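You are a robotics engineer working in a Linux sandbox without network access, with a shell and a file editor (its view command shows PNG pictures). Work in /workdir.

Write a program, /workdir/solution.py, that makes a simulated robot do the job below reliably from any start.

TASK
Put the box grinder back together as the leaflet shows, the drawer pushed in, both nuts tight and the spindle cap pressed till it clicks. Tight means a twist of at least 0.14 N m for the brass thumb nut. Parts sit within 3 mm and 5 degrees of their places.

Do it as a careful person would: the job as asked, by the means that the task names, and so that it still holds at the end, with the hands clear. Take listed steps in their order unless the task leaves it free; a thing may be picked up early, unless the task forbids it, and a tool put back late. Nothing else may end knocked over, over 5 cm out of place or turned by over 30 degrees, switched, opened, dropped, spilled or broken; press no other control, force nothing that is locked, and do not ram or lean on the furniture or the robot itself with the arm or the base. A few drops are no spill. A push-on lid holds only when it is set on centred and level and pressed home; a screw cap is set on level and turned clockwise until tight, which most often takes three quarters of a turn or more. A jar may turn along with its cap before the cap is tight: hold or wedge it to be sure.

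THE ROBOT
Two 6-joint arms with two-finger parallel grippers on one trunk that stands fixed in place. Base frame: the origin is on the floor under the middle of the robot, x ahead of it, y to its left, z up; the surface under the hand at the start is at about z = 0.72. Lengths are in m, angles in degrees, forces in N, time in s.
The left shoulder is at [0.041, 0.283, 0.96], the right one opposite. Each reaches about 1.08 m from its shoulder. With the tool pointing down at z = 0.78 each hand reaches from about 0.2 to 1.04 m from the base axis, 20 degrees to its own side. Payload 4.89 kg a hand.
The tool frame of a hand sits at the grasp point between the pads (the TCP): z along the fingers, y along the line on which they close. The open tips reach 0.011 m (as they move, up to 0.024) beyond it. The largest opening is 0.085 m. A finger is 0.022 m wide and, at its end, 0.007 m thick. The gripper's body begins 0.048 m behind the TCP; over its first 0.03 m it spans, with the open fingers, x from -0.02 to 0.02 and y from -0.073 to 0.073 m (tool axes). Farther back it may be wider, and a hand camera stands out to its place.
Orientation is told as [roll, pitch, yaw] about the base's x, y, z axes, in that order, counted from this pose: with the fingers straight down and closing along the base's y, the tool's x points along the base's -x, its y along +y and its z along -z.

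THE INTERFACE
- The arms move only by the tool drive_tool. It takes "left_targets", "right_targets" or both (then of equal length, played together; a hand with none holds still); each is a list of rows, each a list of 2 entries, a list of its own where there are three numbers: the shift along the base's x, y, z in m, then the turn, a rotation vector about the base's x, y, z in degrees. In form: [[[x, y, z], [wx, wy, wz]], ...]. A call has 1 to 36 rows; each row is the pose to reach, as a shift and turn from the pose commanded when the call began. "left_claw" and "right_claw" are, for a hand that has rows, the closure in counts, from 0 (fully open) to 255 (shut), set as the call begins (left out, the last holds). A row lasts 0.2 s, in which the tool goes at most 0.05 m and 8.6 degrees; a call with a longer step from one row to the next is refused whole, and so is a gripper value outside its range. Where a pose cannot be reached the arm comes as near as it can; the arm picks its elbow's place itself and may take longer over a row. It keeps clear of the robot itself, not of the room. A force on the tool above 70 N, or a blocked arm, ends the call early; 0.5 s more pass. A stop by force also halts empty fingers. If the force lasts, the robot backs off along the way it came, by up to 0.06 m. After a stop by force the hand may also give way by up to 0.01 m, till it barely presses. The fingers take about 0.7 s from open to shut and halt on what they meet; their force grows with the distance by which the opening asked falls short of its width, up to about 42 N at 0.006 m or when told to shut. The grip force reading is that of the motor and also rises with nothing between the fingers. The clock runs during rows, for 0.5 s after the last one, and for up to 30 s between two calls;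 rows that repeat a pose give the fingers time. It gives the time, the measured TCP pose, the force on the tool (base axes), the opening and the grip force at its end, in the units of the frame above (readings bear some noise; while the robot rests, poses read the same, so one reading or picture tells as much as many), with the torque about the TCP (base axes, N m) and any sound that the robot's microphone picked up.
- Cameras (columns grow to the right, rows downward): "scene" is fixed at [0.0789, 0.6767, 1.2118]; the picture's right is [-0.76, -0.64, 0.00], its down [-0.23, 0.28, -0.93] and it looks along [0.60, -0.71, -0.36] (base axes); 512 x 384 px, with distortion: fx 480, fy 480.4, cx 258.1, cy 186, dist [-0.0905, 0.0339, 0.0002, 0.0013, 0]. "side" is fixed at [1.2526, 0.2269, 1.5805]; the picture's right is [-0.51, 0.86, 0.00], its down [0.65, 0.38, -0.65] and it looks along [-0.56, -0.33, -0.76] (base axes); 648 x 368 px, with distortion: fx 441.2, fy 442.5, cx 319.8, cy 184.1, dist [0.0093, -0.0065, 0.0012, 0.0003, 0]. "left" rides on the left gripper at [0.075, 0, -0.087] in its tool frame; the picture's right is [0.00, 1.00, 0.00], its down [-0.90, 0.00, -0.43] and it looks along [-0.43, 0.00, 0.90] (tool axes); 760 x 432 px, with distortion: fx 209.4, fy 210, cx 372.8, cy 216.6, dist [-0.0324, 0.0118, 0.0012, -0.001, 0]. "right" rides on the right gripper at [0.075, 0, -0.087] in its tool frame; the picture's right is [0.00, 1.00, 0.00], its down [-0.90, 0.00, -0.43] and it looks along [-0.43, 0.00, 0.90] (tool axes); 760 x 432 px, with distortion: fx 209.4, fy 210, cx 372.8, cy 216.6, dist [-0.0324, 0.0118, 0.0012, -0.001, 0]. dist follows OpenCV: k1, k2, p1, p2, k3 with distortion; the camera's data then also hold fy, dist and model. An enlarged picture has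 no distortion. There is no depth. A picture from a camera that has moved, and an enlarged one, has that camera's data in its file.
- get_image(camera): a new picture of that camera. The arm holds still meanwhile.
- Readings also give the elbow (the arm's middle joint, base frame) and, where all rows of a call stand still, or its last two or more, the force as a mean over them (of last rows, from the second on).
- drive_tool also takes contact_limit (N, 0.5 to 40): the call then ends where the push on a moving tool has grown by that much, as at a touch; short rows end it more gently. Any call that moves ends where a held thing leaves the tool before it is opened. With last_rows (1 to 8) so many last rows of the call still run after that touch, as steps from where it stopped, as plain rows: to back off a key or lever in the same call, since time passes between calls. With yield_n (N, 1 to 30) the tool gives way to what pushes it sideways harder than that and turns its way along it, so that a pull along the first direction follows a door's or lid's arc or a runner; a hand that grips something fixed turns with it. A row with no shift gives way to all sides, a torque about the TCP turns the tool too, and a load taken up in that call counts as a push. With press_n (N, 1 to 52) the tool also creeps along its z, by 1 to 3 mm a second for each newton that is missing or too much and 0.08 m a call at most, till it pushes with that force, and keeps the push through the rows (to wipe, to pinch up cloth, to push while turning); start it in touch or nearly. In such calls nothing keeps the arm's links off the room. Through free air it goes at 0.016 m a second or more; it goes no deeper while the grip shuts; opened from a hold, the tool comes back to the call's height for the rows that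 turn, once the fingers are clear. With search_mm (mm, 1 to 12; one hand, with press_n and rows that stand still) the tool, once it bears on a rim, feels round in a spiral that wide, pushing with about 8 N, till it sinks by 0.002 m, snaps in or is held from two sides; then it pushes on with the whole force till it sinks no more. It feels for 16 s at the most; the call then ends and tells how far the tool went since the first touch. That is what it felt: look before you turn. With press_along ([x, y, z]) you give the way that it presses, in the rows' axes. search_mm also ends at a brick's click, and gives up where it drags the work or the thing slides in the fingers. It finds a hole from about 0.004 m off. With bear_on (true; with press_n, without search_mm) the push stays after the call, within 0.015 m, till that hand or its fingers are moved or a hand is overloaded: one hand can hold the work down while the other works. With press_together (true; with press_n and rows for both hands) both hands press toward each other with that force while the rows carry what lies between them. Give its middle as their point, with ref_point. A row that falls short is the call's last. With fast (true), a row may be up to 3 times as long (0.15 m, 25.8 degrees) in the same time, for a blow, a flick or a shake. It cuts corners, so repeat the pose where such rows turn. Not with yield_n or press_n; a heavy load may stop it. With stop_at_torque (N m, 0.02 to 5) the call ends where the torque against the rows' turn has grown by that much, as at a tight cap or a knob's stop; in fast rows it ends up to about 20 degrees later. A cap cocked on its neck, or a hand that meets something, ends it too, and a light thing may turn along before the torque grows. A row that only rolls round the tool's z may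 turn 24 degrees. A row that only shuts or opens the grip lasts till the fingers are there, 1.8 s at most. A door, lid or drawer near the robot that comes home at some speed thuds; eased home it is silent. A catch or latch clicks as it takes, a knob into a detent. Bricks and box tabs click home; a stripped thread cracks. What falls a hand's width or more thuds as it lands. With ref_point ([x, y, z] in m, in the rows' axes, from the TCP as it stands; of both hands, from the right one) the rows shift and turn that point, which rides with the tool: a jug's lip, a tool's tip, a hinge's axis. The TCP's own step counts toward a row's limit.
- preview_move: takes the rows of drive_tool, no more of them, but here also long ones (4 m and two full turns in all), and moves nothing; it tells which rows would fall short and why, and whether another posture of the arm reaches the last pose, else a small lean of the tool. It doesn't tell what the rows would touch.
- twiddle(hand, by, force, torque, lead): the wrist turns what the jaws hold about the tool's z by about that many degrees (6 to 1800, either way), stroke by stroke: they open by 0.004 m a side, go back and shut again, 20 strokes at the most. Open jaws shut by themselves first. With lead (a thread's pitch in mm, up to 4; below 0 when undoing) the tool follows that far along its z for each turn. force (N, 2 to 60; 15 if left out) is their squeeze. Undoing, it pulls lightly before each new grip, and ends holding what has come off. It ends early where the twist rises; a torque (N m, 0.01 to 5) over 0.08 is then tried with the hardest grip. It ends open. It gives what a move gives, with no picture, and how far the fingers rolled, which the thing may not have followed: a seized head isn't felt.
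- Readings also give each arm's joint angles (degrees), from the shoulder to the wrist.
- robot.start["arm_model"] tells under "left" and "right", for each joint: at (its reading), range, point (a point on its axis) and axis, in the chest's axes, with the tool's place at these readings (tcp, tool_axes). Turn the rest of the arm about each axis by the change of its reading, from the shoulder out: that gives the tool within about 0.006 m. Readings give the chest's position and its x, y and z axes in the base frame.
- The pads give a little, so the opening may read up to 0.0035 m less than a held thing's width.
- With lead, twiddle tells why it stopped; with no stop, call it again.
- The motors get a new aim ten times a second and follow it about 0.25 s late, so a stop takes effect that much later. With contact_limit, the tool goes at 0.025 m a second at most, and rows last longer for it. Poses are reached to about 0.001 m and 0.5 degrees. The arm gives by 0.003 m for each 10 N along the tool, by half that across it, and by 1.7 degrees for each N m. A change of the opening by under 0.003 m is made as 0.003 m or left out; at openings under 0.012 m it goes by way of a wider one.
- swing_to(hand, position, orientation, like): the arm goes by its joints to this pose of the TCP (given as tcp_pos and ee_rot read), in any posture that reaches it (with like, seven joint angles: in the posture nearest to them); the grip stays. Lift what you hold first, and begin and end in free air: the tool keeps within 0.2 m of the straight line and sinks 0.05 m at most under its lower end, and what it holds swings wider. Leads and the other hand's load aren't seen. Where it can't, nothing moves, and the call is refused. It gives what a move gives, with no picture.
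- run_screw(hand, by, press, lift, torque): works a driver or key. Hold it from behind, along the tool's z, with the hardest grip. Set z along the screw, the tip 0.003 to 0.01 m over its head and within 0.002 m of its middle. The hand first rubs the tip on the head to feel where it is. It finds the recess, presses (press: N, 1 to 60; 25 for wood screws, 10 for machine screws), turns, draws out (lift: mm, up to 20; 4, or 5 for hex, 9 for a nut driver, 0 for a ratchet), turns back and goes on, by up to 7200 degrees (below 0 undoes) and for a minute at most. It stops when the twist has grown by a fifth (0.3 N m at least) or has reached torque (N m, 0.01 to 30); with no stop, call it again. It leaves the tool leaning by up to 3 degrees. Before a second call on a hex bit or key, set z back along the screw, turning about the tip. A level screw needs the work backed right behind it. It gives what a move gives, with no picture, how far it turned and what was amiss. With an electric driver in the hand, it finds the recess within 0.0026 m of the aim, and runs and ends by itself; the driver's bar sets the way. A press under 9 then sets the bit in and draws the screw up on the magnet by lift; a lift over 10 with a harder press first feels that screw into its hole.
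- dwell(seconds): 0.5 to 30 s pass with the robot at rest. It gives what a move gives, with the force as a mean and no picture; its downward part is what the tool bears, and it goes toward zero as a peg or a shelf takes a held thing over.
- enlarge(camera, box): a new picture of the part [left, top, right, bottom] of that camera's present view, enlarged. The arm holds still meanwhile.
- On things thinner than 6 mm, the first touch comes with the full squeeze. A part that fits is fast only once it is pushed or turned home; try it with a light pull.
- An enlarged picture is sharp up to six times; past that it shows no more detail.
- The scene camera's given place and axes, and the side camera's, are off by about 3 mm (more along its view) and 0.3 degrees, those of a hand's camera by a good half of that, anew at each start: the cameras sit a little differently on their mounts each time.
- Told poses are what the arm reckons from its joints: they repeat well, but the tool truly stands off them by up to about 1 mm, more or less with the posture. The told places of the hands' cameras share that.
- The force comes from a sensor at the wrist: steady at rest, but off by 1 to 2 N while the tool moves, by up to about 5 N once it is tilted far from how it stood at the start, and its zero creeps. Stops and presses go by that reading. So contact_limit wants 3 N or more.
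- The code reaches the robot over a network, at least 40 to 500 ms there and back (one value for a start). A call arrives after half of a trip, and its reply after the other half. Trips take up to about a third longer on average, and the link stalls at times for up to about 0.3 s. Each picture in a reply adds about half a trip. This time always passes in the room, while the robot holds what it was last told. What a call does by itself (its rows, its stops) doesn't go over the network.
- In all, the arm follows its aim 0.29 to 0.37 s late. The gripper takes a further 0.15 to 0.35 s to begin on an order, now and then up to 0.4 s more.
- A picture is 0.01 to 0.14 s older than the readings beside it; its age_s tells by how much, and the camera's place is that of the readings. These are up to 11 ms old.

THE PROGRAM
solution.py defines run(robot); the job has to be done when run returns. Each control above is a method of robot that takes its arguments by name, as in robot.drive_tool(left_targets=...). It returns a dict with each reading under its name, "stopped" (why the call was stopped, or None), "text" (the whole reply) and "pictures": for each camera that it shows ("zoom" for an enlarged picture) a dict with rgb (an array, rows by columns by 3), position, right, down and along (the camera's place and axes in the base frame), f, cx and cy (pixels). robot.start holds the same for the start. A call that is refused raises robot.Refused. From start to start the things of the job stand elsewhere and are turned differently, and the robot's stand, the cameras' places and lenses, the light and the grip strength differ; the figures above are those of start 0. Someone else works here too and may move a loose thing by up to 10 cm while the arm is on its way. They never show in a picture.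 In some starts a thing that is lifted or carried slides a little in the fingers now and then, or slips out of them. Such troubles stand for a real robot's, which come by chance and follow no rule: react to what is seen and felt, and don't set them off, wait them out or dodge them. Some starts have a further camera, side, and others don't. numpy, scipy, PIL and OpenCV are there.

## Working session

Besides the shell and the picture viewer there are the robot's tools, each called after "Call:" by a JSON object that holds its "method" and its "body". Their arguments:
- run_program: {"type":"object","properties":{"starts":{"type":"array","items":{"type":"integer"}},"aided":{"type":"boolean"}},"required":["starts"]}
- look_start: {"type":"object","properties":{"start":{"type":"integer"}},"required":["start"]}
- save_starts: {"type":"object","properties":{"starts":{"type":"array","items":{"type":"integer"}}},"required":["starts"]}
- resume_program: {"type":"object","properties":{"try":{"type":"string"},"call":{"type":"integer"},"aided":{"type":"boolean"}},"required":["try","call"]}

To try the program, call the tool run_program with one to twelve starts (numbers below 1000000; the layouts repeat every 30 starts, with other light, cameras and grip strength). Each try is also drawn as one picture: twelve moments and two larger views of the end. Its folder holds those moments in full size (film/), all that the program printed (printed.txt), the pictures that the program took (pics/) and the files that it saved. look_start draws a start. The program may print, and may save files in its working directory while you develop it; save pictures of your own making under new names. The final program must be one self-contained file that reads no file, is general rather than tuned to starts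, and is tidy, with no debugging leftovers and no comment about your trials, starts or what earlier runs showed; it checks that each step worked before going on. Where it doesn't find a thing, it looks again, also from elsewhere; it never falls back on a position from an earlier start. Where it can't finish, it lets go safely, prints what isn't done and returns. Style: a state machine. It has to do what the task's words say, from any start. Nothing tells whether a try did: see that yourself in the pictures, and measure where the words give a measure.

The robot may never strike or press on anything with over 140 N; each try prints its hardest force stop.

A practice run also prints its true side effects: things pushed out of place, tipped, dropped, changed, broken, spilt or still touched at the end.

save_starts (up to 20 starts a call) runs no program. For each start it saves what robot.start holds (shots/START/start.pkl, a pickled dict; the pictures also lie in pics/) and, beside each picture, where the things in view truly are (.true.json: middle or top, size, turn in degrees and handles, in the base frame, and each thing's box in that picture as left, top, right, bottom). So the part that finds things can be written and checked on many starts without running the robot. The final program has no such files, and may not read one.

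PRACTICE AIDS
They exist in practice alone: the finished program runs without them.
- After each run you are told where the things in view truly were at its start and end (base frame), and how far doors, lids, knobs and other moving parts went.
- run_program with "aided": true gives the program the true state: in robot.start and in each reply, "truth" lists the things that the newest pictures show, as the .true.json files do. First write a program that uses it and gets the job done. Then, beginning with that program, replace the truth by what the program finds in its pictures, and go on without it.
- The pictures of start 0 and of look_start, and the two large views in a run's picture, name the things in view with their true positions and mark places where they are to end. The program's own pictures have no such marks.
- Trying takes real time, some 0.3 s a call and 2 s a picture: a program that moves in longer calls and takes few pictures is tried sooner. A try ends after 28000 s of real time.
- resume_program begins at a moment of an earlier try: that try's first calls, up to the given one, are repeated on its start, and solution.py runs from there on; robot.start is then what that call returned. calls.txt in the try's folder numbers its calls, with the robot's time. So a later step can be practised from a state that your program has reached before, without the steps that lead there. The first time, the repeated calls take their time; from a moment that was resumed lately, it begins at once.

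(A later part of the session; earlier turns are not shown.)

```bash
cd /workdir && ls && cat src/a_geom.py src/b_models.py
```

```text
exp
mont.py
pics
runs
shots
solution.py
src
start0
tab.py
tab.txt
v
import functools
import itertools

import cv2
import numpy as np
from scipy.spatial.transform import Rotation

MM = 1e-3
X, Y, Z = np.eye(3)


# ---------------------------------------------------------------- poses (4 x 4 matrices)

def unit(v):
    v = np.asarray(v, float)
    return v / np.maximum(np.linalg.norm(v, axis=-1, keepdims=True), 1e-12)


def turn(vector):
    """Rotation matrix of a rotation vector in degrees."""
    return cv2.Rodrigues(np.radians(np.asarray(vector, float)))[0]


def turn_of(R):
    """Rotation vector, in degrees, of a rotation matrix."""
    return np.degrees(Rotation.from_matrix(R[:3, :3]).as_rotvec())


def turn_between(a, b):
    """The shortest rotation that takes direction a to direction b."""
    axis = np.cross(a, b)
    if np.linalg.norm(axis) < 1e-9:
        return np.eye(3) if a @ b > 0 else turn(180 * unit(np.cross(a, [.6, .7, .1])))
    return turn(unit(axis) * angle(a, b))


def angle(a, b):
    return float(np.degrees(np.arctan2(np.linalg.norm(np.cross(a, b)), np.dot(a, b))))


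def heading(v):
    return float(np.degrees(np.arctan2(v[1], v[0])))


def wrap(a, period=360):
    return (a + period / 2) % period - period / 2


def pose(p=(0, 0, 0), R=None):
    T = np.eye(4)
    T[:3, 3] = p
    if R is not None:
        T[:3, :3] = R
    return T


def inv(T):
    return pose(-T[:3, :3].T @ T[:3, 3], T[:3, :3].T)


def apply(T, points):
    return np.asarray(points, float) @ T[:3, :3].T + T[:3, 3]


def shifted(T, shift):
    return pose(T[:3, 3] + shift, T[:3, :3])


def turned(T, R, pivot):
    return pose(pivot + R @ (T[:3, 3] - pivot), R @ T[:3, :3])


def mean_pose(poses):
    mean = np.mean(poses, axis=0)
    u, _, vt = np.linalg.svd(mean[:3, :3])
    return pose(mean[:3, 3], u @ vt)


def camera_pose(data):
    return mean_pose([pose(data['position'], np.stack([data['right'], data['down'], data['along']], axis=1))])


# ---------------------------------------------------------------- solid shapes

class Shape:
    """A rigid body of blocks and turned pieces. It is described in mm and answers in m."""

    def __init__(self, spacing=2.0):
        self.spacing = spacing
        self.blocks, self.block_stuff = [], []      # corners lo, hi
        self.bands, self.band_stuff = [], []        # cone surfaces: origin, axis, r0, h0, r1, h1, gap
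        self.turned = []                            # origin, axis, profile
        self.lines = []                             # points, tangents, outward directions

    def _steps(self, length):
        n = max(2, int(round(length / self.spacing)))
        return (np.arange(n) + .5) / n

    def line(self, a, b, out=(0, 0, 1)):
        a, b = np.array(a, float), np.array(b, float)
        s = self._steps(np.linalg.norm(b - a))[:, None]
        self.lines.append(np.hstack([(a + s * (b - a)) * MM, 0 * s + unit(b - a), 0 * s + unit(out)]))
        return self

    def circle(self, at, r, axis=Z, out=(0, 1), gap=0):
        e1, e2 = self._across(axis)
        a = 2 * np.pi * self._steps(max(2 * np.pi * r, 10 * self.spacing))[:, None]
        a = a[np.abs(np.cos(a[:, 0])) <= np.cos(np.radians(gap))]
        radial = np.cos(a) * e1 + np.sin(a) * e2
        self.lines.append(np.hstack([(np.array(at) + r * radial) * MM, np.cross(axis, radial),
                                     unit(out[0] * radial + out[1] * axis)]))
        return self

    def rectangle(self, x0, x1, y0, y1, z, up=1):
        corners = [(x0, y0, z), (x1, y0, z), (x1, y1, z), (x0, y1, z)]
        for i in range(4):
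            self.line(corners[i - 1], corners[i], (0, 0, up))
        return self

    def block(self, stuff, x0, x1, y0, y1, z0, z1, edges=True):
        ends = np.sort([[x0, y0, z0], [x1, y1, z1]], axis=0).astype(float)
        self.blocks.append(ends * MM)
        self.block_stuff.append(stuff)
        if edges:
            for k, (i, j) in itertools.product(range(3), itertools.product((0, 1), repeat=2)):
                a, out = ends[0].copy(), np.zeros(3)
                for axis, side in (((k + 1) % 3, i), ((k + 2) % 3, j)):
                    out[axis] = 2 * side - 1
                    a[axis] = ends[side, axis]
                b = a.copy()
                b[k] = ends[1, k]
                self.line(a, b, out)
        return self

    def lathe(self, stuff, profile, at=(0, 0, 0), axis=Z, gap=0, smooth=()):
        """Turn a profile of (radius, height), running out along the bottom and back in along the top.
        gap cuts two opposite sectors out; smooth lists the corners that show no edge."""
        profile, at = np.array(profile, float), np.array(at, float)
        self.turned.append((at * MM, axis, profile * MM))
        step = np.roll(profile, -1, 0) - profile
        normal = unit(step[:, ::-1] * [1, -1])
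        for i, (r, h) in enumerate(profile):
            r1, h1 = profile[(i + 1) % len(profile)]
            if r > 0 or r1 > 0:
                self.bands.append([*(at * MM), *axis, r * MM, h * MM, r1 * MM, h1 * MM, np.cos(np.radians(gap))])
                self.band_stuff.append(stuff)
            if r > 0 and i not in smooth:
                self.circle(at + h * axis, r, axis, normal[i] + normal[i - 1], gap)
            for a in (gap, -gap, 180 + gap, 180 - gap) if gap else ():
                radial = turn(a * axis) @ self._across(axis)[0]
                self.line(at + r * radial + h * axis, at + r1 * radial + h1 * axis,
                          normal[i, 0] * radial + normal[i, 1] * axis)
        return self

    def rod(self, stuff, r, h0, h1, at=(0, 0, 0), axis=Z):
        return self.lathe(stuff, [(0, h0), (r, h0), (r, h1), (0, h1)], at, axis)

    @staticmethod
    def _across(axis):
        e1 = X if abs(axis[0]) < .9 else Y
        return e1, np.cross(axis, e1)

    def done(self):
        self.blocks = np.array(self.blocks).reshape(-1, 2, 3)
        self.bands = np.array(self.bands).reshape(-1, 11)
        self.lines = np.vstack(self.lines) if self.lines else np.zeros((0, 9))
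        self.stuff = np.array(self.block_stuff + self.band_stuff)
        hull = [np.array(list(itertools.product(*b.T))) for b in self.blocks]
        a = np.radians(np.arange(0, 360, 15))[:, None]
        for at, axis, profile in self.turned:
            e1, e2 = self._across(axis)
            hull += [at + h * axis + r * (np.cos(a) * e1 + np.sin(a) * e2) for r, h in profile if r > 0]
        self.hull = np.vstack(hull)
        self.middle = (self.hull.min(0) + self.hull.max(0)) / 2
        self.radius = np.linalg.norm(self.hull - self.middle, axis=1).max()
        return self

    def skin(self):
        """Points all over the surface, a few mm apart."""
        step = max(2 * MM, self.radius / 16)
        lo, hi = self.hull.min(0), self.hull.max(0)
        grid = np.stack(np.meshgrid(*[np.linspace(a, b, int((b - a) / step) + 2) for a, b in zip(lo, hi)]), -1).reshape(-1, 3)
        grid = grid[np.abs(self.distance(grid)) < step / 2]
        d = self.distance(grid)
        slope = unit(np.stack([self.distance(grid + 1e-5 * e) - d for e in (X, Y, Z)], axis=1))
        return np.vstack([grid - d[:, None] * slope, self.lines[::2, :3], self.hull[::3]])

    def cast(self, start, way):
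        """For rays (start, unit way): the distance to each surface of the shape, inf where it is missed."""
        start, way = start[:, None], way[:, None]
        found = []
        with np.errstate(all='ignore'):
            if len(self.blocks):
                a, b = (self.blocks[:, 0] - start) / way, (self.blocks[:, 1] - start) / way
                near, far = np.minimum(a, b).max(2), np.maximum(a, b).min(2)
                found.append(np.where((far > near) & (far > 0), np.maximum(near, 0), np.inf))
            if len(self.bands):
                axis, (r0, h0, r1, h1, gap) = self.bands[:, 3:6], self.bands[:, 6:].T
                o = start - self.bands[:, :3]
                oh, wh = (o * axis).sum(2), (way * axis).sum(2)
                oo, ow, ww = (o * o).sum(2) - oh * oh, (o * way).sum(2) - oh * wh, 1 - wh * wh
                flat = np.abs(h1 - h0) < 1e-7
                slope = (r1 - r0) / np.where(flat, 1, h1 - h0)
                ro, rw = r0 + slope * (oh - h0), slope * wh
                a, b = ww - rw * rw, ow - ro * rw
                root = np.sqrt(b * b - a * (oo - ro * ro))
                best = np.full(oh.shape, np.inf)
                for sign in (-1, 1):
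                    t = np.where(flat, (h0 - oh) / wh, (sign * root - b) / a)
                    r = np.sqrt(np.abs(oo + 2 * ow * t + ww * t * t))
                    s = np.where(flat, (r - r0) / (r1 - r0), (oh + wh * t - h0) / (h1 - h0))
                    hit = (t > 0) & (s >= 0) & (s <= 1) & ((gap == 1) | (np.abs(o[..., 0] + way[..., 0] * t) <= gap * r))
                    best = np.where(hit, np.minimum(best, t), best)
                found.append(best)
        return np.hstack(found)

    def hides(self, points, eye):
        """Which of these points lie behind the shape as seen from the eye."""
        way = eye - points
        length = np.linalg.norm(way, axis=1)
        way /= length[:, None]
        near = np.linalg.norm(np.cross(self.middle - points, way), axis=1) < self.radius
        hidden = np.zeros(len(points), bool)
        if near.any():
            hidden[near] = self.cast(points[near], way[near]).min(1) < length[near]
        return hidden

    def outline(self, eye):
        """The lines along which the round surfaces turn away from the eye."""
        found = []
        for band in self.bands:
            at, axis, (r0, h0, r1, h1, gap) = band[:3], band[3:6], band[6:]
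            length = np.hypot(r1 - r0, h1 - h0)
            if h1 - h0 < 1e-7 or length < .6 * self.spacing * MM:
                continue
            nr, nh = (h1 - h0) / length, (r0 - r1) / length
            height = (eye - at) @ axis
            e1 = eye - at - height * axis
            off = np.linalg.norm(e1)
            reach = nr * r0 + nh * (h0 - height)
            if abs(reach) >= nr * off:
                continue
            e1, c = e1 / off, reach / (nr * off)
            e2 = np.array([axis[1] * e1[2] - axis[2] * e1[1], axis[2] * e1[0] - axis[0] * e1[2],
                           axis[0] * e1[1] - axis[1] * e1[0]])
            s = self._steps(length / MM)[:, None]
            for sign in (-1, 1):
                radial = c * e1 + sign * np.sqrt(1 - c * c) * e2
                if gap == 1 or abs(radial[0]) <= gap:
                    step = (r1 - r0) * radial + (h1 - h0) * axis
                    found.append(np.hstack([at + r0 * radial + h0 * axis + s * step, 0 * s + step / length,
                                            0 * s + nr * radial + nh * axis]))
        return found

    def edges(self, eye, most=None):
        """Points and tangents of the edges that an eye (in the shape's frame) sees."""
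        lines = np.vstack([self.lines] + self.outline(eye))
        if most and len(lines) > most:
            lines = lines[np.linspace(0, len(lines) - 1, most).astype(int)]
        way = unit(eye - lines[:, :3])
        seen = ~self.hides(lines[:, :3] + .15 * MM * lines[:, 6:] + .5 * MM * way, eye)
        seen &= np.abs((way * lines[:, 3:6]).sum(1)) < .97
        return lines[seen, :3], lines[seen, 3:6]

    def distance(self, points):
        """Signed distance of points to the shape."""
        best = np.full(len(points), np.inf)
        for lo, hi in self.blocks:
            d = np.maximum(lo - points, points - hi)
            best = np.minimum(best, np.linalg.norm(np.maximum(d, 0), axis=1) + np.minimum(d.max(1), 0))
        for at, axis, profile in self.turned:
            h = (points - at) @ axis
            q = np.stack([np.linalg.norm(points - at - h[:, None] * axis, axis=1), h], 1)[:, None] - profile
            step = np.roll(profile, -1, 0) - profile
            s = np.clip((q * step).sum(2) / (step * step).sum(1), 0, 1)
            gap = np.linalg.norm(q - s[..., None] * step, axis=2)
            gap[:, (profile[:, 0] == 0) & (step[:, 0] == 0)] = np.inf
            with np.errstate(all='ignore'):
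                along = q[..., 1] / step[:, 1]
                crossings = ((q[..., 1] >= 0) != (q[..., 1] >= step[:, 1])) & (along * step[:, 0] > q[..., 0])
            best = np.minimum(best, gap.min(1) * np.where(crossings.sum(1) % 2, -1, 1))
        return best


# ---------------------------------------------------------------- the parts of the grinder

WALNUT, PINE, BLACK, STEEL, WHITE, GREEN, BRASS = range(7)

BOX_FLOOR, BOX_TOP, BOSS_TOP, STUD_TOP = 6.5, 65.5, 75.5, 90.0      # heights above the box's foot, mm
STUD = 48.1                                                         # the studs stand at +-(STUD, STUD)


def box_shape():
    s = Shape(3).block(WALNUT, -62, 62, -62, 62, 0, BOX_FLOOR).block(WALNUT, -62, 62, -62, 62, 56, BOX_TOP)
    s.block(WALNUT, -36.3, 36.3, 36, 52, BOX_FLOOR, 56, edges=False).line((-52, 52, BOX_FLOOR), (52, 52, BOX_FLOOR))
    s.spacing = 2
    for k in (-1, 1):
        s.block(WALNUT, 36.3 * k, 52 * k, -52, 52, BOX_FLOOR, 56, edges=False)
        s.line((52 * k, -52, BOX_FLOOR), (52 * k, 52, BOX_FLOOR)).line((52 * k, -52, BOX_FLOOR), (36.3 * k, -52, BOX_FLOOR))
        s.line((36.3 * k, -52, BOX_FLOOR), (36.3 * k, 0, BOX_FLOOR))
        for x, y in ((52, -52), (52, 52), (36.3, -52)):
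            s.line((x * k, y, BOX_FLOOR), (x * k, y, 56), (k if x == 52 else -k, np.sign(y), 0))
        s.rod(BLACK, 8, BOX_TOP, BOSS_TOP, (k * STUD, k * STUD, 0))
        s.lathe(STEEL, [(0, BOSS_TOP), (3, BOSS_TOP), (3, STUD_TOP), (0, STUD_TOP)], (k * STUD, k * STUD, 0), smooth=(2,))
        s.rectangle(-8.8, 8.8, 6.2 * k, 11.8 * k, BOX_TOP)
    s.circle((0, 0, BOX_TOP), 3.1)
    return s.lathe(BLACK, [(20.6, BOX_TOP), (28, BOX_TOP), (28, BOSS_TOP), (20.6, BOSS_TOP)], gap=15.3).done()


def drawer_shape():
    s = Shape(2.5).block(PINE, -41.6, 41.6, -39, -31, 0, 44.3)
    for x0, x1, y0, y1, z1 in ((-35, 35, -31, 54, 4), (-35, -30.5, -31, 54, 39), (30.5, 35, -31, 54, 39),
                               (-35, 35, 49.5, 54, 39), (-35, 35, -31, -26.5, 39)):
        s.block(PINE, x0, x1, y0, y1, 0, z1, edges=False)
    s.rectangle(-34.6, 34.6, -31, 53.6, 38.6).rectangle(-30.5, 30.5, -26.5, 49.5, 39)
    s.rectangle(-30, 30, -26, 49, 4.2).rectangle(-35, 35, -31, 54, .3)
    for k in (-1, 1):
        s.line((34.7 * k, 53.7, 0), (34.7 * k, 53.7, 39), (k, 1, 0))
    s.spacing = 1.5
    return s.lathe(WALNUT, [(0, 39), (4, 39), (4, 46), (7.9, 46), (7.9, 56.3), (6, 58.2), (0, 58.2)], (0, 0, 23), -Y).done()


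def ring_shape():
    s = Shape(2).lathe(WHITE, [(12.9, 0), (20, 0), (20, 19.7), (12.9, 19.7)])
    s.spacing = 1
    return s.block(WHITE, 19.3, 26, -4.6, 4.6, 0, 9).block(WHITE, -19.3, -26, -4.6, 4.6, 0, 9).done()


def spindle_shape():
    s = Shape(1.5).rod(STEEL, 2.5, 0, 6).lathe(WHITE, [(0, 6), (12.3, 6), (12.3, 9), (6.6, 27), (0, 27)], smooth=(2,))
    s.lathe(STEEL, [(0, 27), (6.5, 27), (6.5, 49.3), (3.9, 49.3), (3.9, 61), (0, 61)])
    return s.block(STEEL, -2.85, 2.85, -2.85, 2.85, 61, 77).rod(STEEL, 2.35, 77, 86.5).done()


def hopper_shape():
    s = Shape(2.5).lathe(GREEN, [(20.3, 0), (24.3, 0), (24.3, 10), (37.3, 37.2), (34.1, 37.2), (20.3, 10)])
    for k in (-1, 1):
        s.block(GREEN, 22.7 * k, 78.3 * k, -8.9, 8.9, 0, 2.8).block(GREEN, 7 * k, 33.5 * k, -5, 5, 32, 37)
    s.spacing = 1.5
    s.circle((68, 0, 2.8), 3.4).circle((-68, 0, 2.8), 3.4)
    return s.lathe(BRASS, [(4.1, 32), (8.6, 32), (8.6, 43), (4.1, 43)]).done()


def nut_shape():
    return Shape(1.2).lathe(BRASS, [(3.2, 0), (6.8, 0), (6.8, 4), (10.8, 4), (10.8, 13.6), (3.2, 13.6)]).done()


def crank_shape():
    s = Shape(1.5).block(STEEL, -9, 9, -9, 9, 0, 13).block(STEEL, 9, 79.3, -6, 6, 0, 2.6)
    s.rectangle(-3, 3, -3, 3, 13).rectangle(-3, 3, -3, 3, 0, up=-1)
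    return s.lathe(PINE, [(0, 5), (11, 5), (11, 27.3), (8, 30.3), (0, 30.3)], (71.8, 0, 0)).done()


def cap_shape():
    profile = [(2.4, 0), (8.9, 0), (8.9, 9.5), (8.3, 12.7), (4.5, 14.8), (0, 15.6), (0, 9), (2.4, 9)]
    return Shape(1.2).lathe(BLACK, profile, smooth=(4, 7)).done()


SHAPES = dict(box=box_shape(), drawer=drawer_shape(), ring=ring_shape(), spindle=spindle_shape(),
              hopper=hopper_shape(), nut=nut_shape(), crank=crank_shape(), cap=cap_shape())


# ---------------------------------------------------------------- the gripper, in the tool frame

OPEN = .0852
DOWN = np.diag([-1., 1., -1.])


def tip_reach(width):
    """How far the finger tips reach beyond the TCP at this opening."""
    return np.sqrt(.0575 ** 2 - (width / 2 - .0057) ** 2) - .033


@functools.lru_cache(None)
def gripper_shape(width_mm, with_camera=True):
    h, t = width_mm / 2, tip_reach(width_mm * MM) / MM
    s = Shape()
    for k in (-1, 1):
        for x, y0, y1, z0, z1 in ((11, h, h + 7.3, t - 37.5, t), (7.5, h + 7.3, h + 13.5, t - 37.5, t - 7.5),
                                  (14, h, h + 15, t - 56, t - 37.5), (14, h + 15, h + 31, t - 58, t - 43),
                                  (14, h + 10, 44 + .69 * h, t - 72, t - 58), (14, 30, 63 + .24 * h, -95, t - 72),
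                                  (20, 5, h + 14, -80, t - 56)):
            s.block(BLACK, -x, x, y0 * k, y1 * k, z0, z1, edges=False)
    s.block(BLACK, -20, 20, -38, 38, -100, -48, edges=False).block(BLACK, -30, 30, -38, 38, -100, -80, edges=False)
    if with_camera:
        s.block(BLACK, -38, 38, -38, 38, -205, -100, edges=False).block(BLACK, -56, -30, -20, 20, -140, -84, edges=False)
        s.block(BLACK, 38, 100, -18, 18, -126, -84, edges=False)
    return s.done()
```

```bash
cd /workdir && cat src/c_vision.py src/d_arm.py src/e_world.py exp/collect.py
```

```text
class View:
    def __init__(self, data, camera, tool, width, hand):
        self.data, self.camera, self.tool, self.width, self.hand = data, camera, tool, width, hand


# ---------------------------------------------------------------- the arms

ROW_SHIFT, ROW_TURN, MOST_ROWS = .045, 8.0, 36


class Trouble(Exception):
    """A step did not work out."""


class Arm:
    """One arm with its gripper and its camera."""

    def __init__(self, robot, name):
        self.robot, self.name = robot, name
        model = robot.start['arm_model'][name]
        point, axis = np.array(model['point']), np.array(model['axis'])
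        self.side = axis[0, 2]
        self.base = robot.start['chest position'] + point[0]
        self.upper, self.fore = (np.linalg.norm(np.cross(point[i] - point[j], axis[1])) for i, j in ((3, 1), (4, 3)))
        self.offset = (point[5] - point[0]) @ axis[1]
        self.wrist = abs((point[6] - point[5]) @ axis[5])
        self.hand = abs((model['tcp'] - point[5]) @ axis[6])
        self.limits = np.array(model['range'])[[0, 1, 3, 4, 5, 6]]
        self.lens = robot.start['pictures'][name]
        self.read(robot.start)
        self.told_mounts = [inv(self.pose) @ camera_pose(self.lens)]
        self.mount = self.told_mounts[0]        # the camera in the tool frame
        self.held = None                        # the thing between the fingers
        self.grip = None                        # its pose in the tool frame

    def read(self, reply):
        R = Rotation.from_euler('xyz', reply[self.name + '_ee_rot'], degrees=True).as_matrix() @ DOWN
        self.pose = pose(reply[self.name + '_tcp_pos'], R)
        self.width = reply[self.name + '_gripper_width']
        self.force = np.array(reply.get(self.name + '_mean force', reply[self.name + '_force']))
        self.torque = np.array(reply[self.name + '_torque'])
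        self.reply = reply

    def call(self, control, **arguments):
        self.read(getattr(self.robot, control)(**arguments))
        return self.reply

    # ------------------------------------------------------------ kinematics

    def posture(self, T):
        """Joint angles, and the places of elbow, wrist joints and flange, at a tool pose; None if out of reach."""
        t = T[:3, 2]
        inner = T[:3, 3] - self.hand * t
        v = inner - self.base
        if np.hypot(*v[:2]) < .25:
            return None
        azimuth = np.arctan2(v[1], v[0]) - np.arcsin(self.offset / np.hypot(*v[:2]))
        e = np.array([np.cos(azimuth), np.sin(azimuth), 0])
        n = np.array([-e[1], e[0], 0])
        roll = unit([-t[2] * n[1], t[2] * n[0], t[0] * n[1] - t[1] * n[0]])
        outer = inner - self.wrist * roll
        out, up = (outer - self.base) @ e, outer[2] - self.base[2]
        bend = (out ** 2 + up ** 2 - self.upper ** 2 - self.fore ** 2) / (2 * self.upper * self.fore)
        if abs(bend) > np.cos(np.radians(16)) or abs(t @ n) > .9:
            return None
        elbow = np.arccos(bend)
        lift = np.arctan2(out, up) - np.arctan2(self.fore * np.sin(elbow), self.upper + self.fore * bend)
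        pitch = np.arctan2(-roll[2], roll @ e)
        spin = np.arctan2(roll @ T[:3, 1], -roll @ T[:3, 0])
        q = np.degrees([self.side * azimuth, lift, elbow, lift + elbow - pitch,
                        np.pi / 2 - self.side * np.arcsin(t @ n), self.side * spin])
        if (q < self.limits[:, 0] + 4).any() or (q > self.limits[:, 1] - 4).any():
            return None
        joint = self.base + self.upper * (np.sin(lift) * e + np.cos(lift) * Z)
        return q, np.array([joint, outer - self.offset * n, outer, inner, T[:3, 3] - .19 * t])

    def reaches(self, T):
        return self.posture(T) is not None

    def bearing(self, point):
        """The heading from the shoulder to a point."""
        return heading(point - self.base)

    def line(self, start, goal, shift=ROW_SHIFT, degrees=ROW_TURN, pivot=np.zeros(3)):
        """Poses from start to goal, rolling the way that the wrist allows; None if they are out of reach.
        The pivot, a point of the tool frame, goes in a straight line."""
        swing = turn_of(turn_between(start[:3, 2], goal[:3, 2]))
        roll = heading((turn(swing) @ start[:3, :3]).T @ goal[:3, 0])
        a, b = apply(start, pivot), apply(goal, pivot)
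        for spin in (roll, roll - np.copysign(360, roll)):
            n = int(np.ceil(max(1, np.linalg.norm(b - a) / shift, np.hypot(spin, np.linalg.norm(swing)) / degrees)))
            path = []
            for s in np.arange(n + 1) / n:
                R = turn(s * swing) @ start[:3, :3] @ turn(s * spin * Z)
                path.append(pose(a + s * (b - a) - R @ pivot, R))
            postures = [self.posture(T) for T in path]
            if all(postures[1:]) and np.abs(np.diff([p[0][5] for p in postures if p])).max(initial=0) < 90:
                return path[1:]
        return None

    # ------------------------------------------------------------ motion

    def rows(self, path):
        return [[(T[:3, 3] - self.pose[:3, 3]).tolist(), turn_of(T[:3, :3] @ self.pose[:3, :3].T).tolist()] for T in path]

    def follow(self, path, opening=None, **options):
        """Drive through these poses; tells why the arm stopped early, or None."""
        if opening is not None:
            options[self.name + '_claw'] = int(np.clip(round(254 * (1 - opening / OPEN)), 0, 255))
        while path:
            rows = list(itertools.takewhile(lambda row: np.linalg.norm(row[1]) < 170, self.rows(path[:MOST_ROWS])))
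            if self.call('drive_tool', **{self.name + '_targets': rows}, **options)['stopped']:
                return self.reply['stopped']
            path = path[len(rows):]
        return None

    def move(self, goal, speed=.2, **options):
        """Go straight to a pose."""
        path = self.line(self.pose, goal, min(ROW_SHIFT, speed * .2))
        if path is None:
            raise Trouble(f'the {self.name} arm does not reach there')
        return self.follow(path + [goal], **options)

    def set_opening(self, width):
        self.follow([self.pose], opening=width)

    # ------------------------------------------------------------ the camera

    def picture(self, points, zoom=6.0):
        """An enlarged picture that shows all these points."""
        q = apply(inv(self.pose @ self.mount), points)
        q = q[:, :2] / np.maximum(q[:, 2:], .02)
        r2 = np.minimum((q * q).sum(1, keepdims=True), 3)
        uv = q * (1 + self.lens['dist'][0] * r2 + self.lens['dist'][1] * r2 * r2) * self.lens['f']
        uv += [self.lens['cx'], self.lens['cy']]
        size = np.array(self.lens['rgb'].shape[1::-1])
        lo, hi = np.clip(uv.min(0), 0, size), np.clip(uv.max(0), 0, size)
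        half = size / 2 * min(1, max(1 / zoom, *((hi - lo) / size)))
        middle = np.clip((lo + hi) / 2, half, size - half)
        box = [int(round(v)) for v in (*(middle - half), *(middle + half))]
        data = self.call('enlarge', camera=self.name, box=box)['pictures']['zoom']
        self.told_mounts.append(inv(self.pose) @ camera_pose(data))
        self.pose = camera_pose(data) @ inv(mean_pose(self.told_mounts))
        return View(data, self.pose @ self.mount, self.pose, self.width, self.name)


# ---------------------------------------------------------------- what stands where

BOARD_SIZE, BOARD_HEIGHT = np.array([.30, .62]), .009
LEAFLET_WIDTH, LEAFLET_HEIGHT, LEAFLET_LEAN = .42, .265, .134
LINK_RADIUS = .048


class Thing:
    def __init__(self, name, kind):
        self.name, self.kind, self.shape = name, kind, SHAPES[kind]
        self.pose = None
        self.fitted = False

    @property
    def middle(self):
        return apply(self.pose, self.shape.middle)


class World:
    def __init__(self):
        names = ('box', 'drawer', 'ring', 'spindle', 'hopper', 'nut 1', 'nut 2', 'crank', 'cap')
        self.things = {name: Thing(name, name.split()[0]) for name in names}
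        self.table = .72
        self.board = None                   # the pose of the work board's top
        self.clutter = np.zeros((0, 3))     # points on everything else that stands on the table
        self.sides = (-np.inf, np.inf)      # the range of y that is known to be free of furniture

    def __getitem__(self, name):
        return self.things[name]

    def off_board(self, points):
        """How far points lie outside the board's edge; negative on the board."""
        if self.board is None:
            return np.full(np.shape(points)[:-1], np.inf)
        return (np.abs(apply(inv(self.board), points)[..., :2]) - BOARD_SIZE / 2).max(-1)

    def floor(self, points, margin=0.0):
        return self.table + BOARD_HEIGHT * (self.off_board(points) < margin)

    def obstacles(self, skip=()):
        return np.vstack([self.clutter] + [apply(t.pose, t.shape.skin) for t in self.things.values()
                                           if t.pose is not None and t not in skip])

    def clearance(self, arm, T, width, points, load=None, most=.03):
        """The gap between these points and the arm at tool pose T, with the load (shape, grip) if given."""
        posture = arm.posture(T)
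        if posture is None:
            return -1.0
        links = posture[1]
        gaps = [most, links[:, 2].min() - LINK_RADIUS - self.table - BOARD_HEIGHT]
        low = links[links[:, 2] < self.table + .45, 1]
        if len(low):
            gaps += [low.min() - LINK_RADIUS - self.sides[0], self.sides[1] - low.max() - LINK_RADIUS]
        tall = points[points[:, 2] > links[:, 2].min() - LINK_RADIUS - most]
        for a, b in zip(links, links[1:]) if len(tall) else ():
            s = np.clip((tall - a) @ (b - a) / ((b - a) @ (b - a)), 0, 1)
            gaps.append(np.linalg.norm(tall - a - s[:, None] * (b - a), axis=1).min() - LINK_RADIUS)
        for shape, place in [(gripper_shape(round(width / MM)), T)] + ([(load[0], T @ load[1])] if load else []):
            q = apply(inv(place), points)
            q = q[((q > shape.hull.min(0) - most) & (q < shape.hull.max(0) + most)).all(1)]
            if len(q):
                gaps.append(shape.distance(q).min())
        return min(gaps)

    def headroom(self, shape, T):
        """The gap between a shape and the table or board under it."""
        points = apply(T, shape.hull)
        return (points[:, 2] - self.floor(points, .003)).min()

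    def route(self, arm, goal, width):
        """A path to the goal that keeps clear of everything; None if there is none."""
        points = self.obstacles([arm.held])
        load = (arm.held.shape, arm.grip) if arm.held else None

        def gap(T):
            gaps = [self.clearance(arm, T, width, points, load), self.headroom(gripper_shape(round(width / MM)), T)]
            return min(gaps + [self.headroom(load[0], T @ load[1])] * bool(load))

        def raised(T, height, back):
            toward = unit((arm.base - T[:3, 3]) * [1, 1, 0])
            for pull in np.arange(back, .3, .02):
                above = shifted(T, toward * pull + Z * max(0, height - T[2, 3]))
                if arm.reaches(shifted(above, -.005 * toward)):
                    break
            return above

        start = arm.pose
        if not arm.reaches(goal):
            return None
        ends = [(T[:3, 3], gap(T)) for T in (start, goal)]
        routes = [[goal]] + [[raised(start, self.table + height, back), raised(goal, self.table + height, back), goal]
                             for back in (0, .06, .15) for height in (.12, .16, .2, .25, .32)]
        for stations in routes:
            legs = [arm.line(a, b) for a, b in zip([start] + stations, stations) if not np.allclose(a, b, atol=1e-5)]
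            if not all(legs):
                continue
            path = sum(legs, [])
            probes = path + [shifted(a, (b - a)[:3, 3] / 2) for a, b in zip([start] + path, path)]
            if all(gap(T) > min([.02] + [g - .002 + .2 * np.linalg.norm(T[:3, 3] - p) for p, g in ends]) for T in probes):
                return path
        return None

    def travel(self, arm, goal, opening=None):
        """Take the hand to a pose through free air."""
        path = self.route(arm, goal, max(arm.width, opening or 0))
        if path is None:
            raise Trouble(f'the {arm.name} arm finds no free way')
        stopped = arm.follow(path + [goal], opening=opening)
        if stopped:
            raise Trouble(f'the {arm.name} arm was stopped on its way: {stopped}')
import pickle
def run(robot):
    L,R=Arm(robot,'left'),Arm(robot,'right'); W=World(); log=[]
    names={'grinder box':'box','grounds drawer':'drawer','burr ring':'ring','burr spindle':'spindle','grinder hopper':'hopper','brass thumb nut':'nut','grinder crank':'crank','spindle cap':'cap'}
    truth=[t for t in robot.start['truth'] if t['name'] in names]
    def rec(arm,v,tag,**k):
        d=dict(v.data); d['rgb']=cv2.imencode('.png',d['rgb'])[1] if 0 else None
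        log.append(dict(data=d,tag=tag,hand=arm.name,tool=v.tool,width=v.width,told=mean_pose(arm.told_mounts),**k))
    def both(TL,TR,**k):
        a,b=L.line(L.pose,TL)+[TL],R.line(R.pose,TR)+[TR]; n=max(len(a),len(b)); a+=[TL]*(n-len(a)); b+=[TR]*(n-len(b))
        r=robot.drive_tool(left_targets=L.rows(a),right_targets=R.rows(b),**k); L.read(r); R.read(r)
    def fingers(arm):
        t=tip_reach(arm.width); h=arm.width/2+.012
        rec(arm,arm.picture(apply(arm.pose,[[.011,h,t+.005],[.011,-h,t+.005],[.011,h,t-.055],[-.011,-h,t-.04]])),'fingers')
    def survey(arm):
        rec(arm,arm.picture(apply(arm.pose@arm.mount,[[0,-.92,1],[0,.1,1]])),'survey')
    for i,(x,pitch,yl,yr) in enumerate([(.66,0,.34,-.14),(.66,0,.10,-.38),(.82,-15,.10,-.38),(.82,-15,.34,-.14)]):
        Rr=turn(pitch*Y)@DOWN
        both(pose((x,yl,1.03),Rr),pose((x,yr,1.03),Rr),**(dict(left_claw=190,right_claw=190) if i==0 else dict(left_claw=0,right_claw=0)))
        for a in(L,R):
            if i<2: fingers(a)
            survey(a)
    hop=[t for t in truth if 'hopper' in t['name']][0]['centre']
    x0=hop[0]+.115; y1=hop[1]-.40
    W.clutter=np.array([[x0+.506*z,y,.72+z] for z in np.arange(0,.27,.015) for y in np.arange(y1-.46,y1,.015)]+[[x,y,.83] for x in np.arange(hop[0]-.08,hop[0]+.2,.02) for y in np.arange(hop[1]+.08,hop[1]+.3,.02)]+[[t['centre'][0]+a,t['centre'][1]+b,.825] for t in truth if 'box' in t['name'] or 'spindle'==names[t['name']] for a in(-.05,0,.05) for b in(-.05,0,.05)])
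    park={a:pose((.5,-.4*a.side,1.05),DOWN) for a in(L,R)}
    W.travel(L,park[L])
    items=[(names[t['name']],np.array(t['centre'])) for t in truth]
    rng=np.random.default_rng(int(L.lens['rgb'].sum()))
    items.sort(key=lambda k:k[1][1]); cur=R
    for kind,c in items:
        arm=R if c[1]<0 else L
        if arm is not cur: W.travel(cur,park[cur]); cur=arm
        c=c+rng.normal(0,.003,3)*[1,1,0]
        rad=SHAPES[kind].radius+.012; dist=.19+.8*rad; pts=W.obstacles(); ok=False
        back=min(.45,.55-rad/dist)
        for pitch,dy in sorted(itertools.product((0,-15,-30,-45),(0,20,-20,40,-40)),key=lambda k:-k[0]+abs(k[1])*.5):
            Rr=turn((wrap(arm.bearing(c))*.6+dy)*Z)@turn(pitch*Y)@DOWN
            Ts=[pose(c-Rr@(dist*unit(r)+arm.mount[:3,3]),Rr) for r in((0,.35,1),(-back,-.35,1))]
            if all(W.clearance(arm,T,OPEN,pts)>.02 for T in Ts): ok=True; break
        if not ok: print('no view',kind); continue
        for T in Ts:
            try: W.travel(arm,T)
            except Trouble as e: print(kind,e); continue
            err=(arm.pose-T)[:3,3]
            if np.abs(err).max()>.003: print('err',kind,err)
            C=arm.pose@arm.mount
            rec(arm,arm.picture([c+s*rad*C[:3,k] for s in(-1,1) for k in(0,1)]),kind,seed=c)
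    q=cur.posture(cur.pose)[0]; print(np.abs(q-np.array(cur.reply[cur.name+'_joint angles'])[[0,1,3,4,5,6]]).max().round(1))
    pickle.dump(dict(log=log,truth=robot.start['truth']),open('log.pkl','wb'))
```

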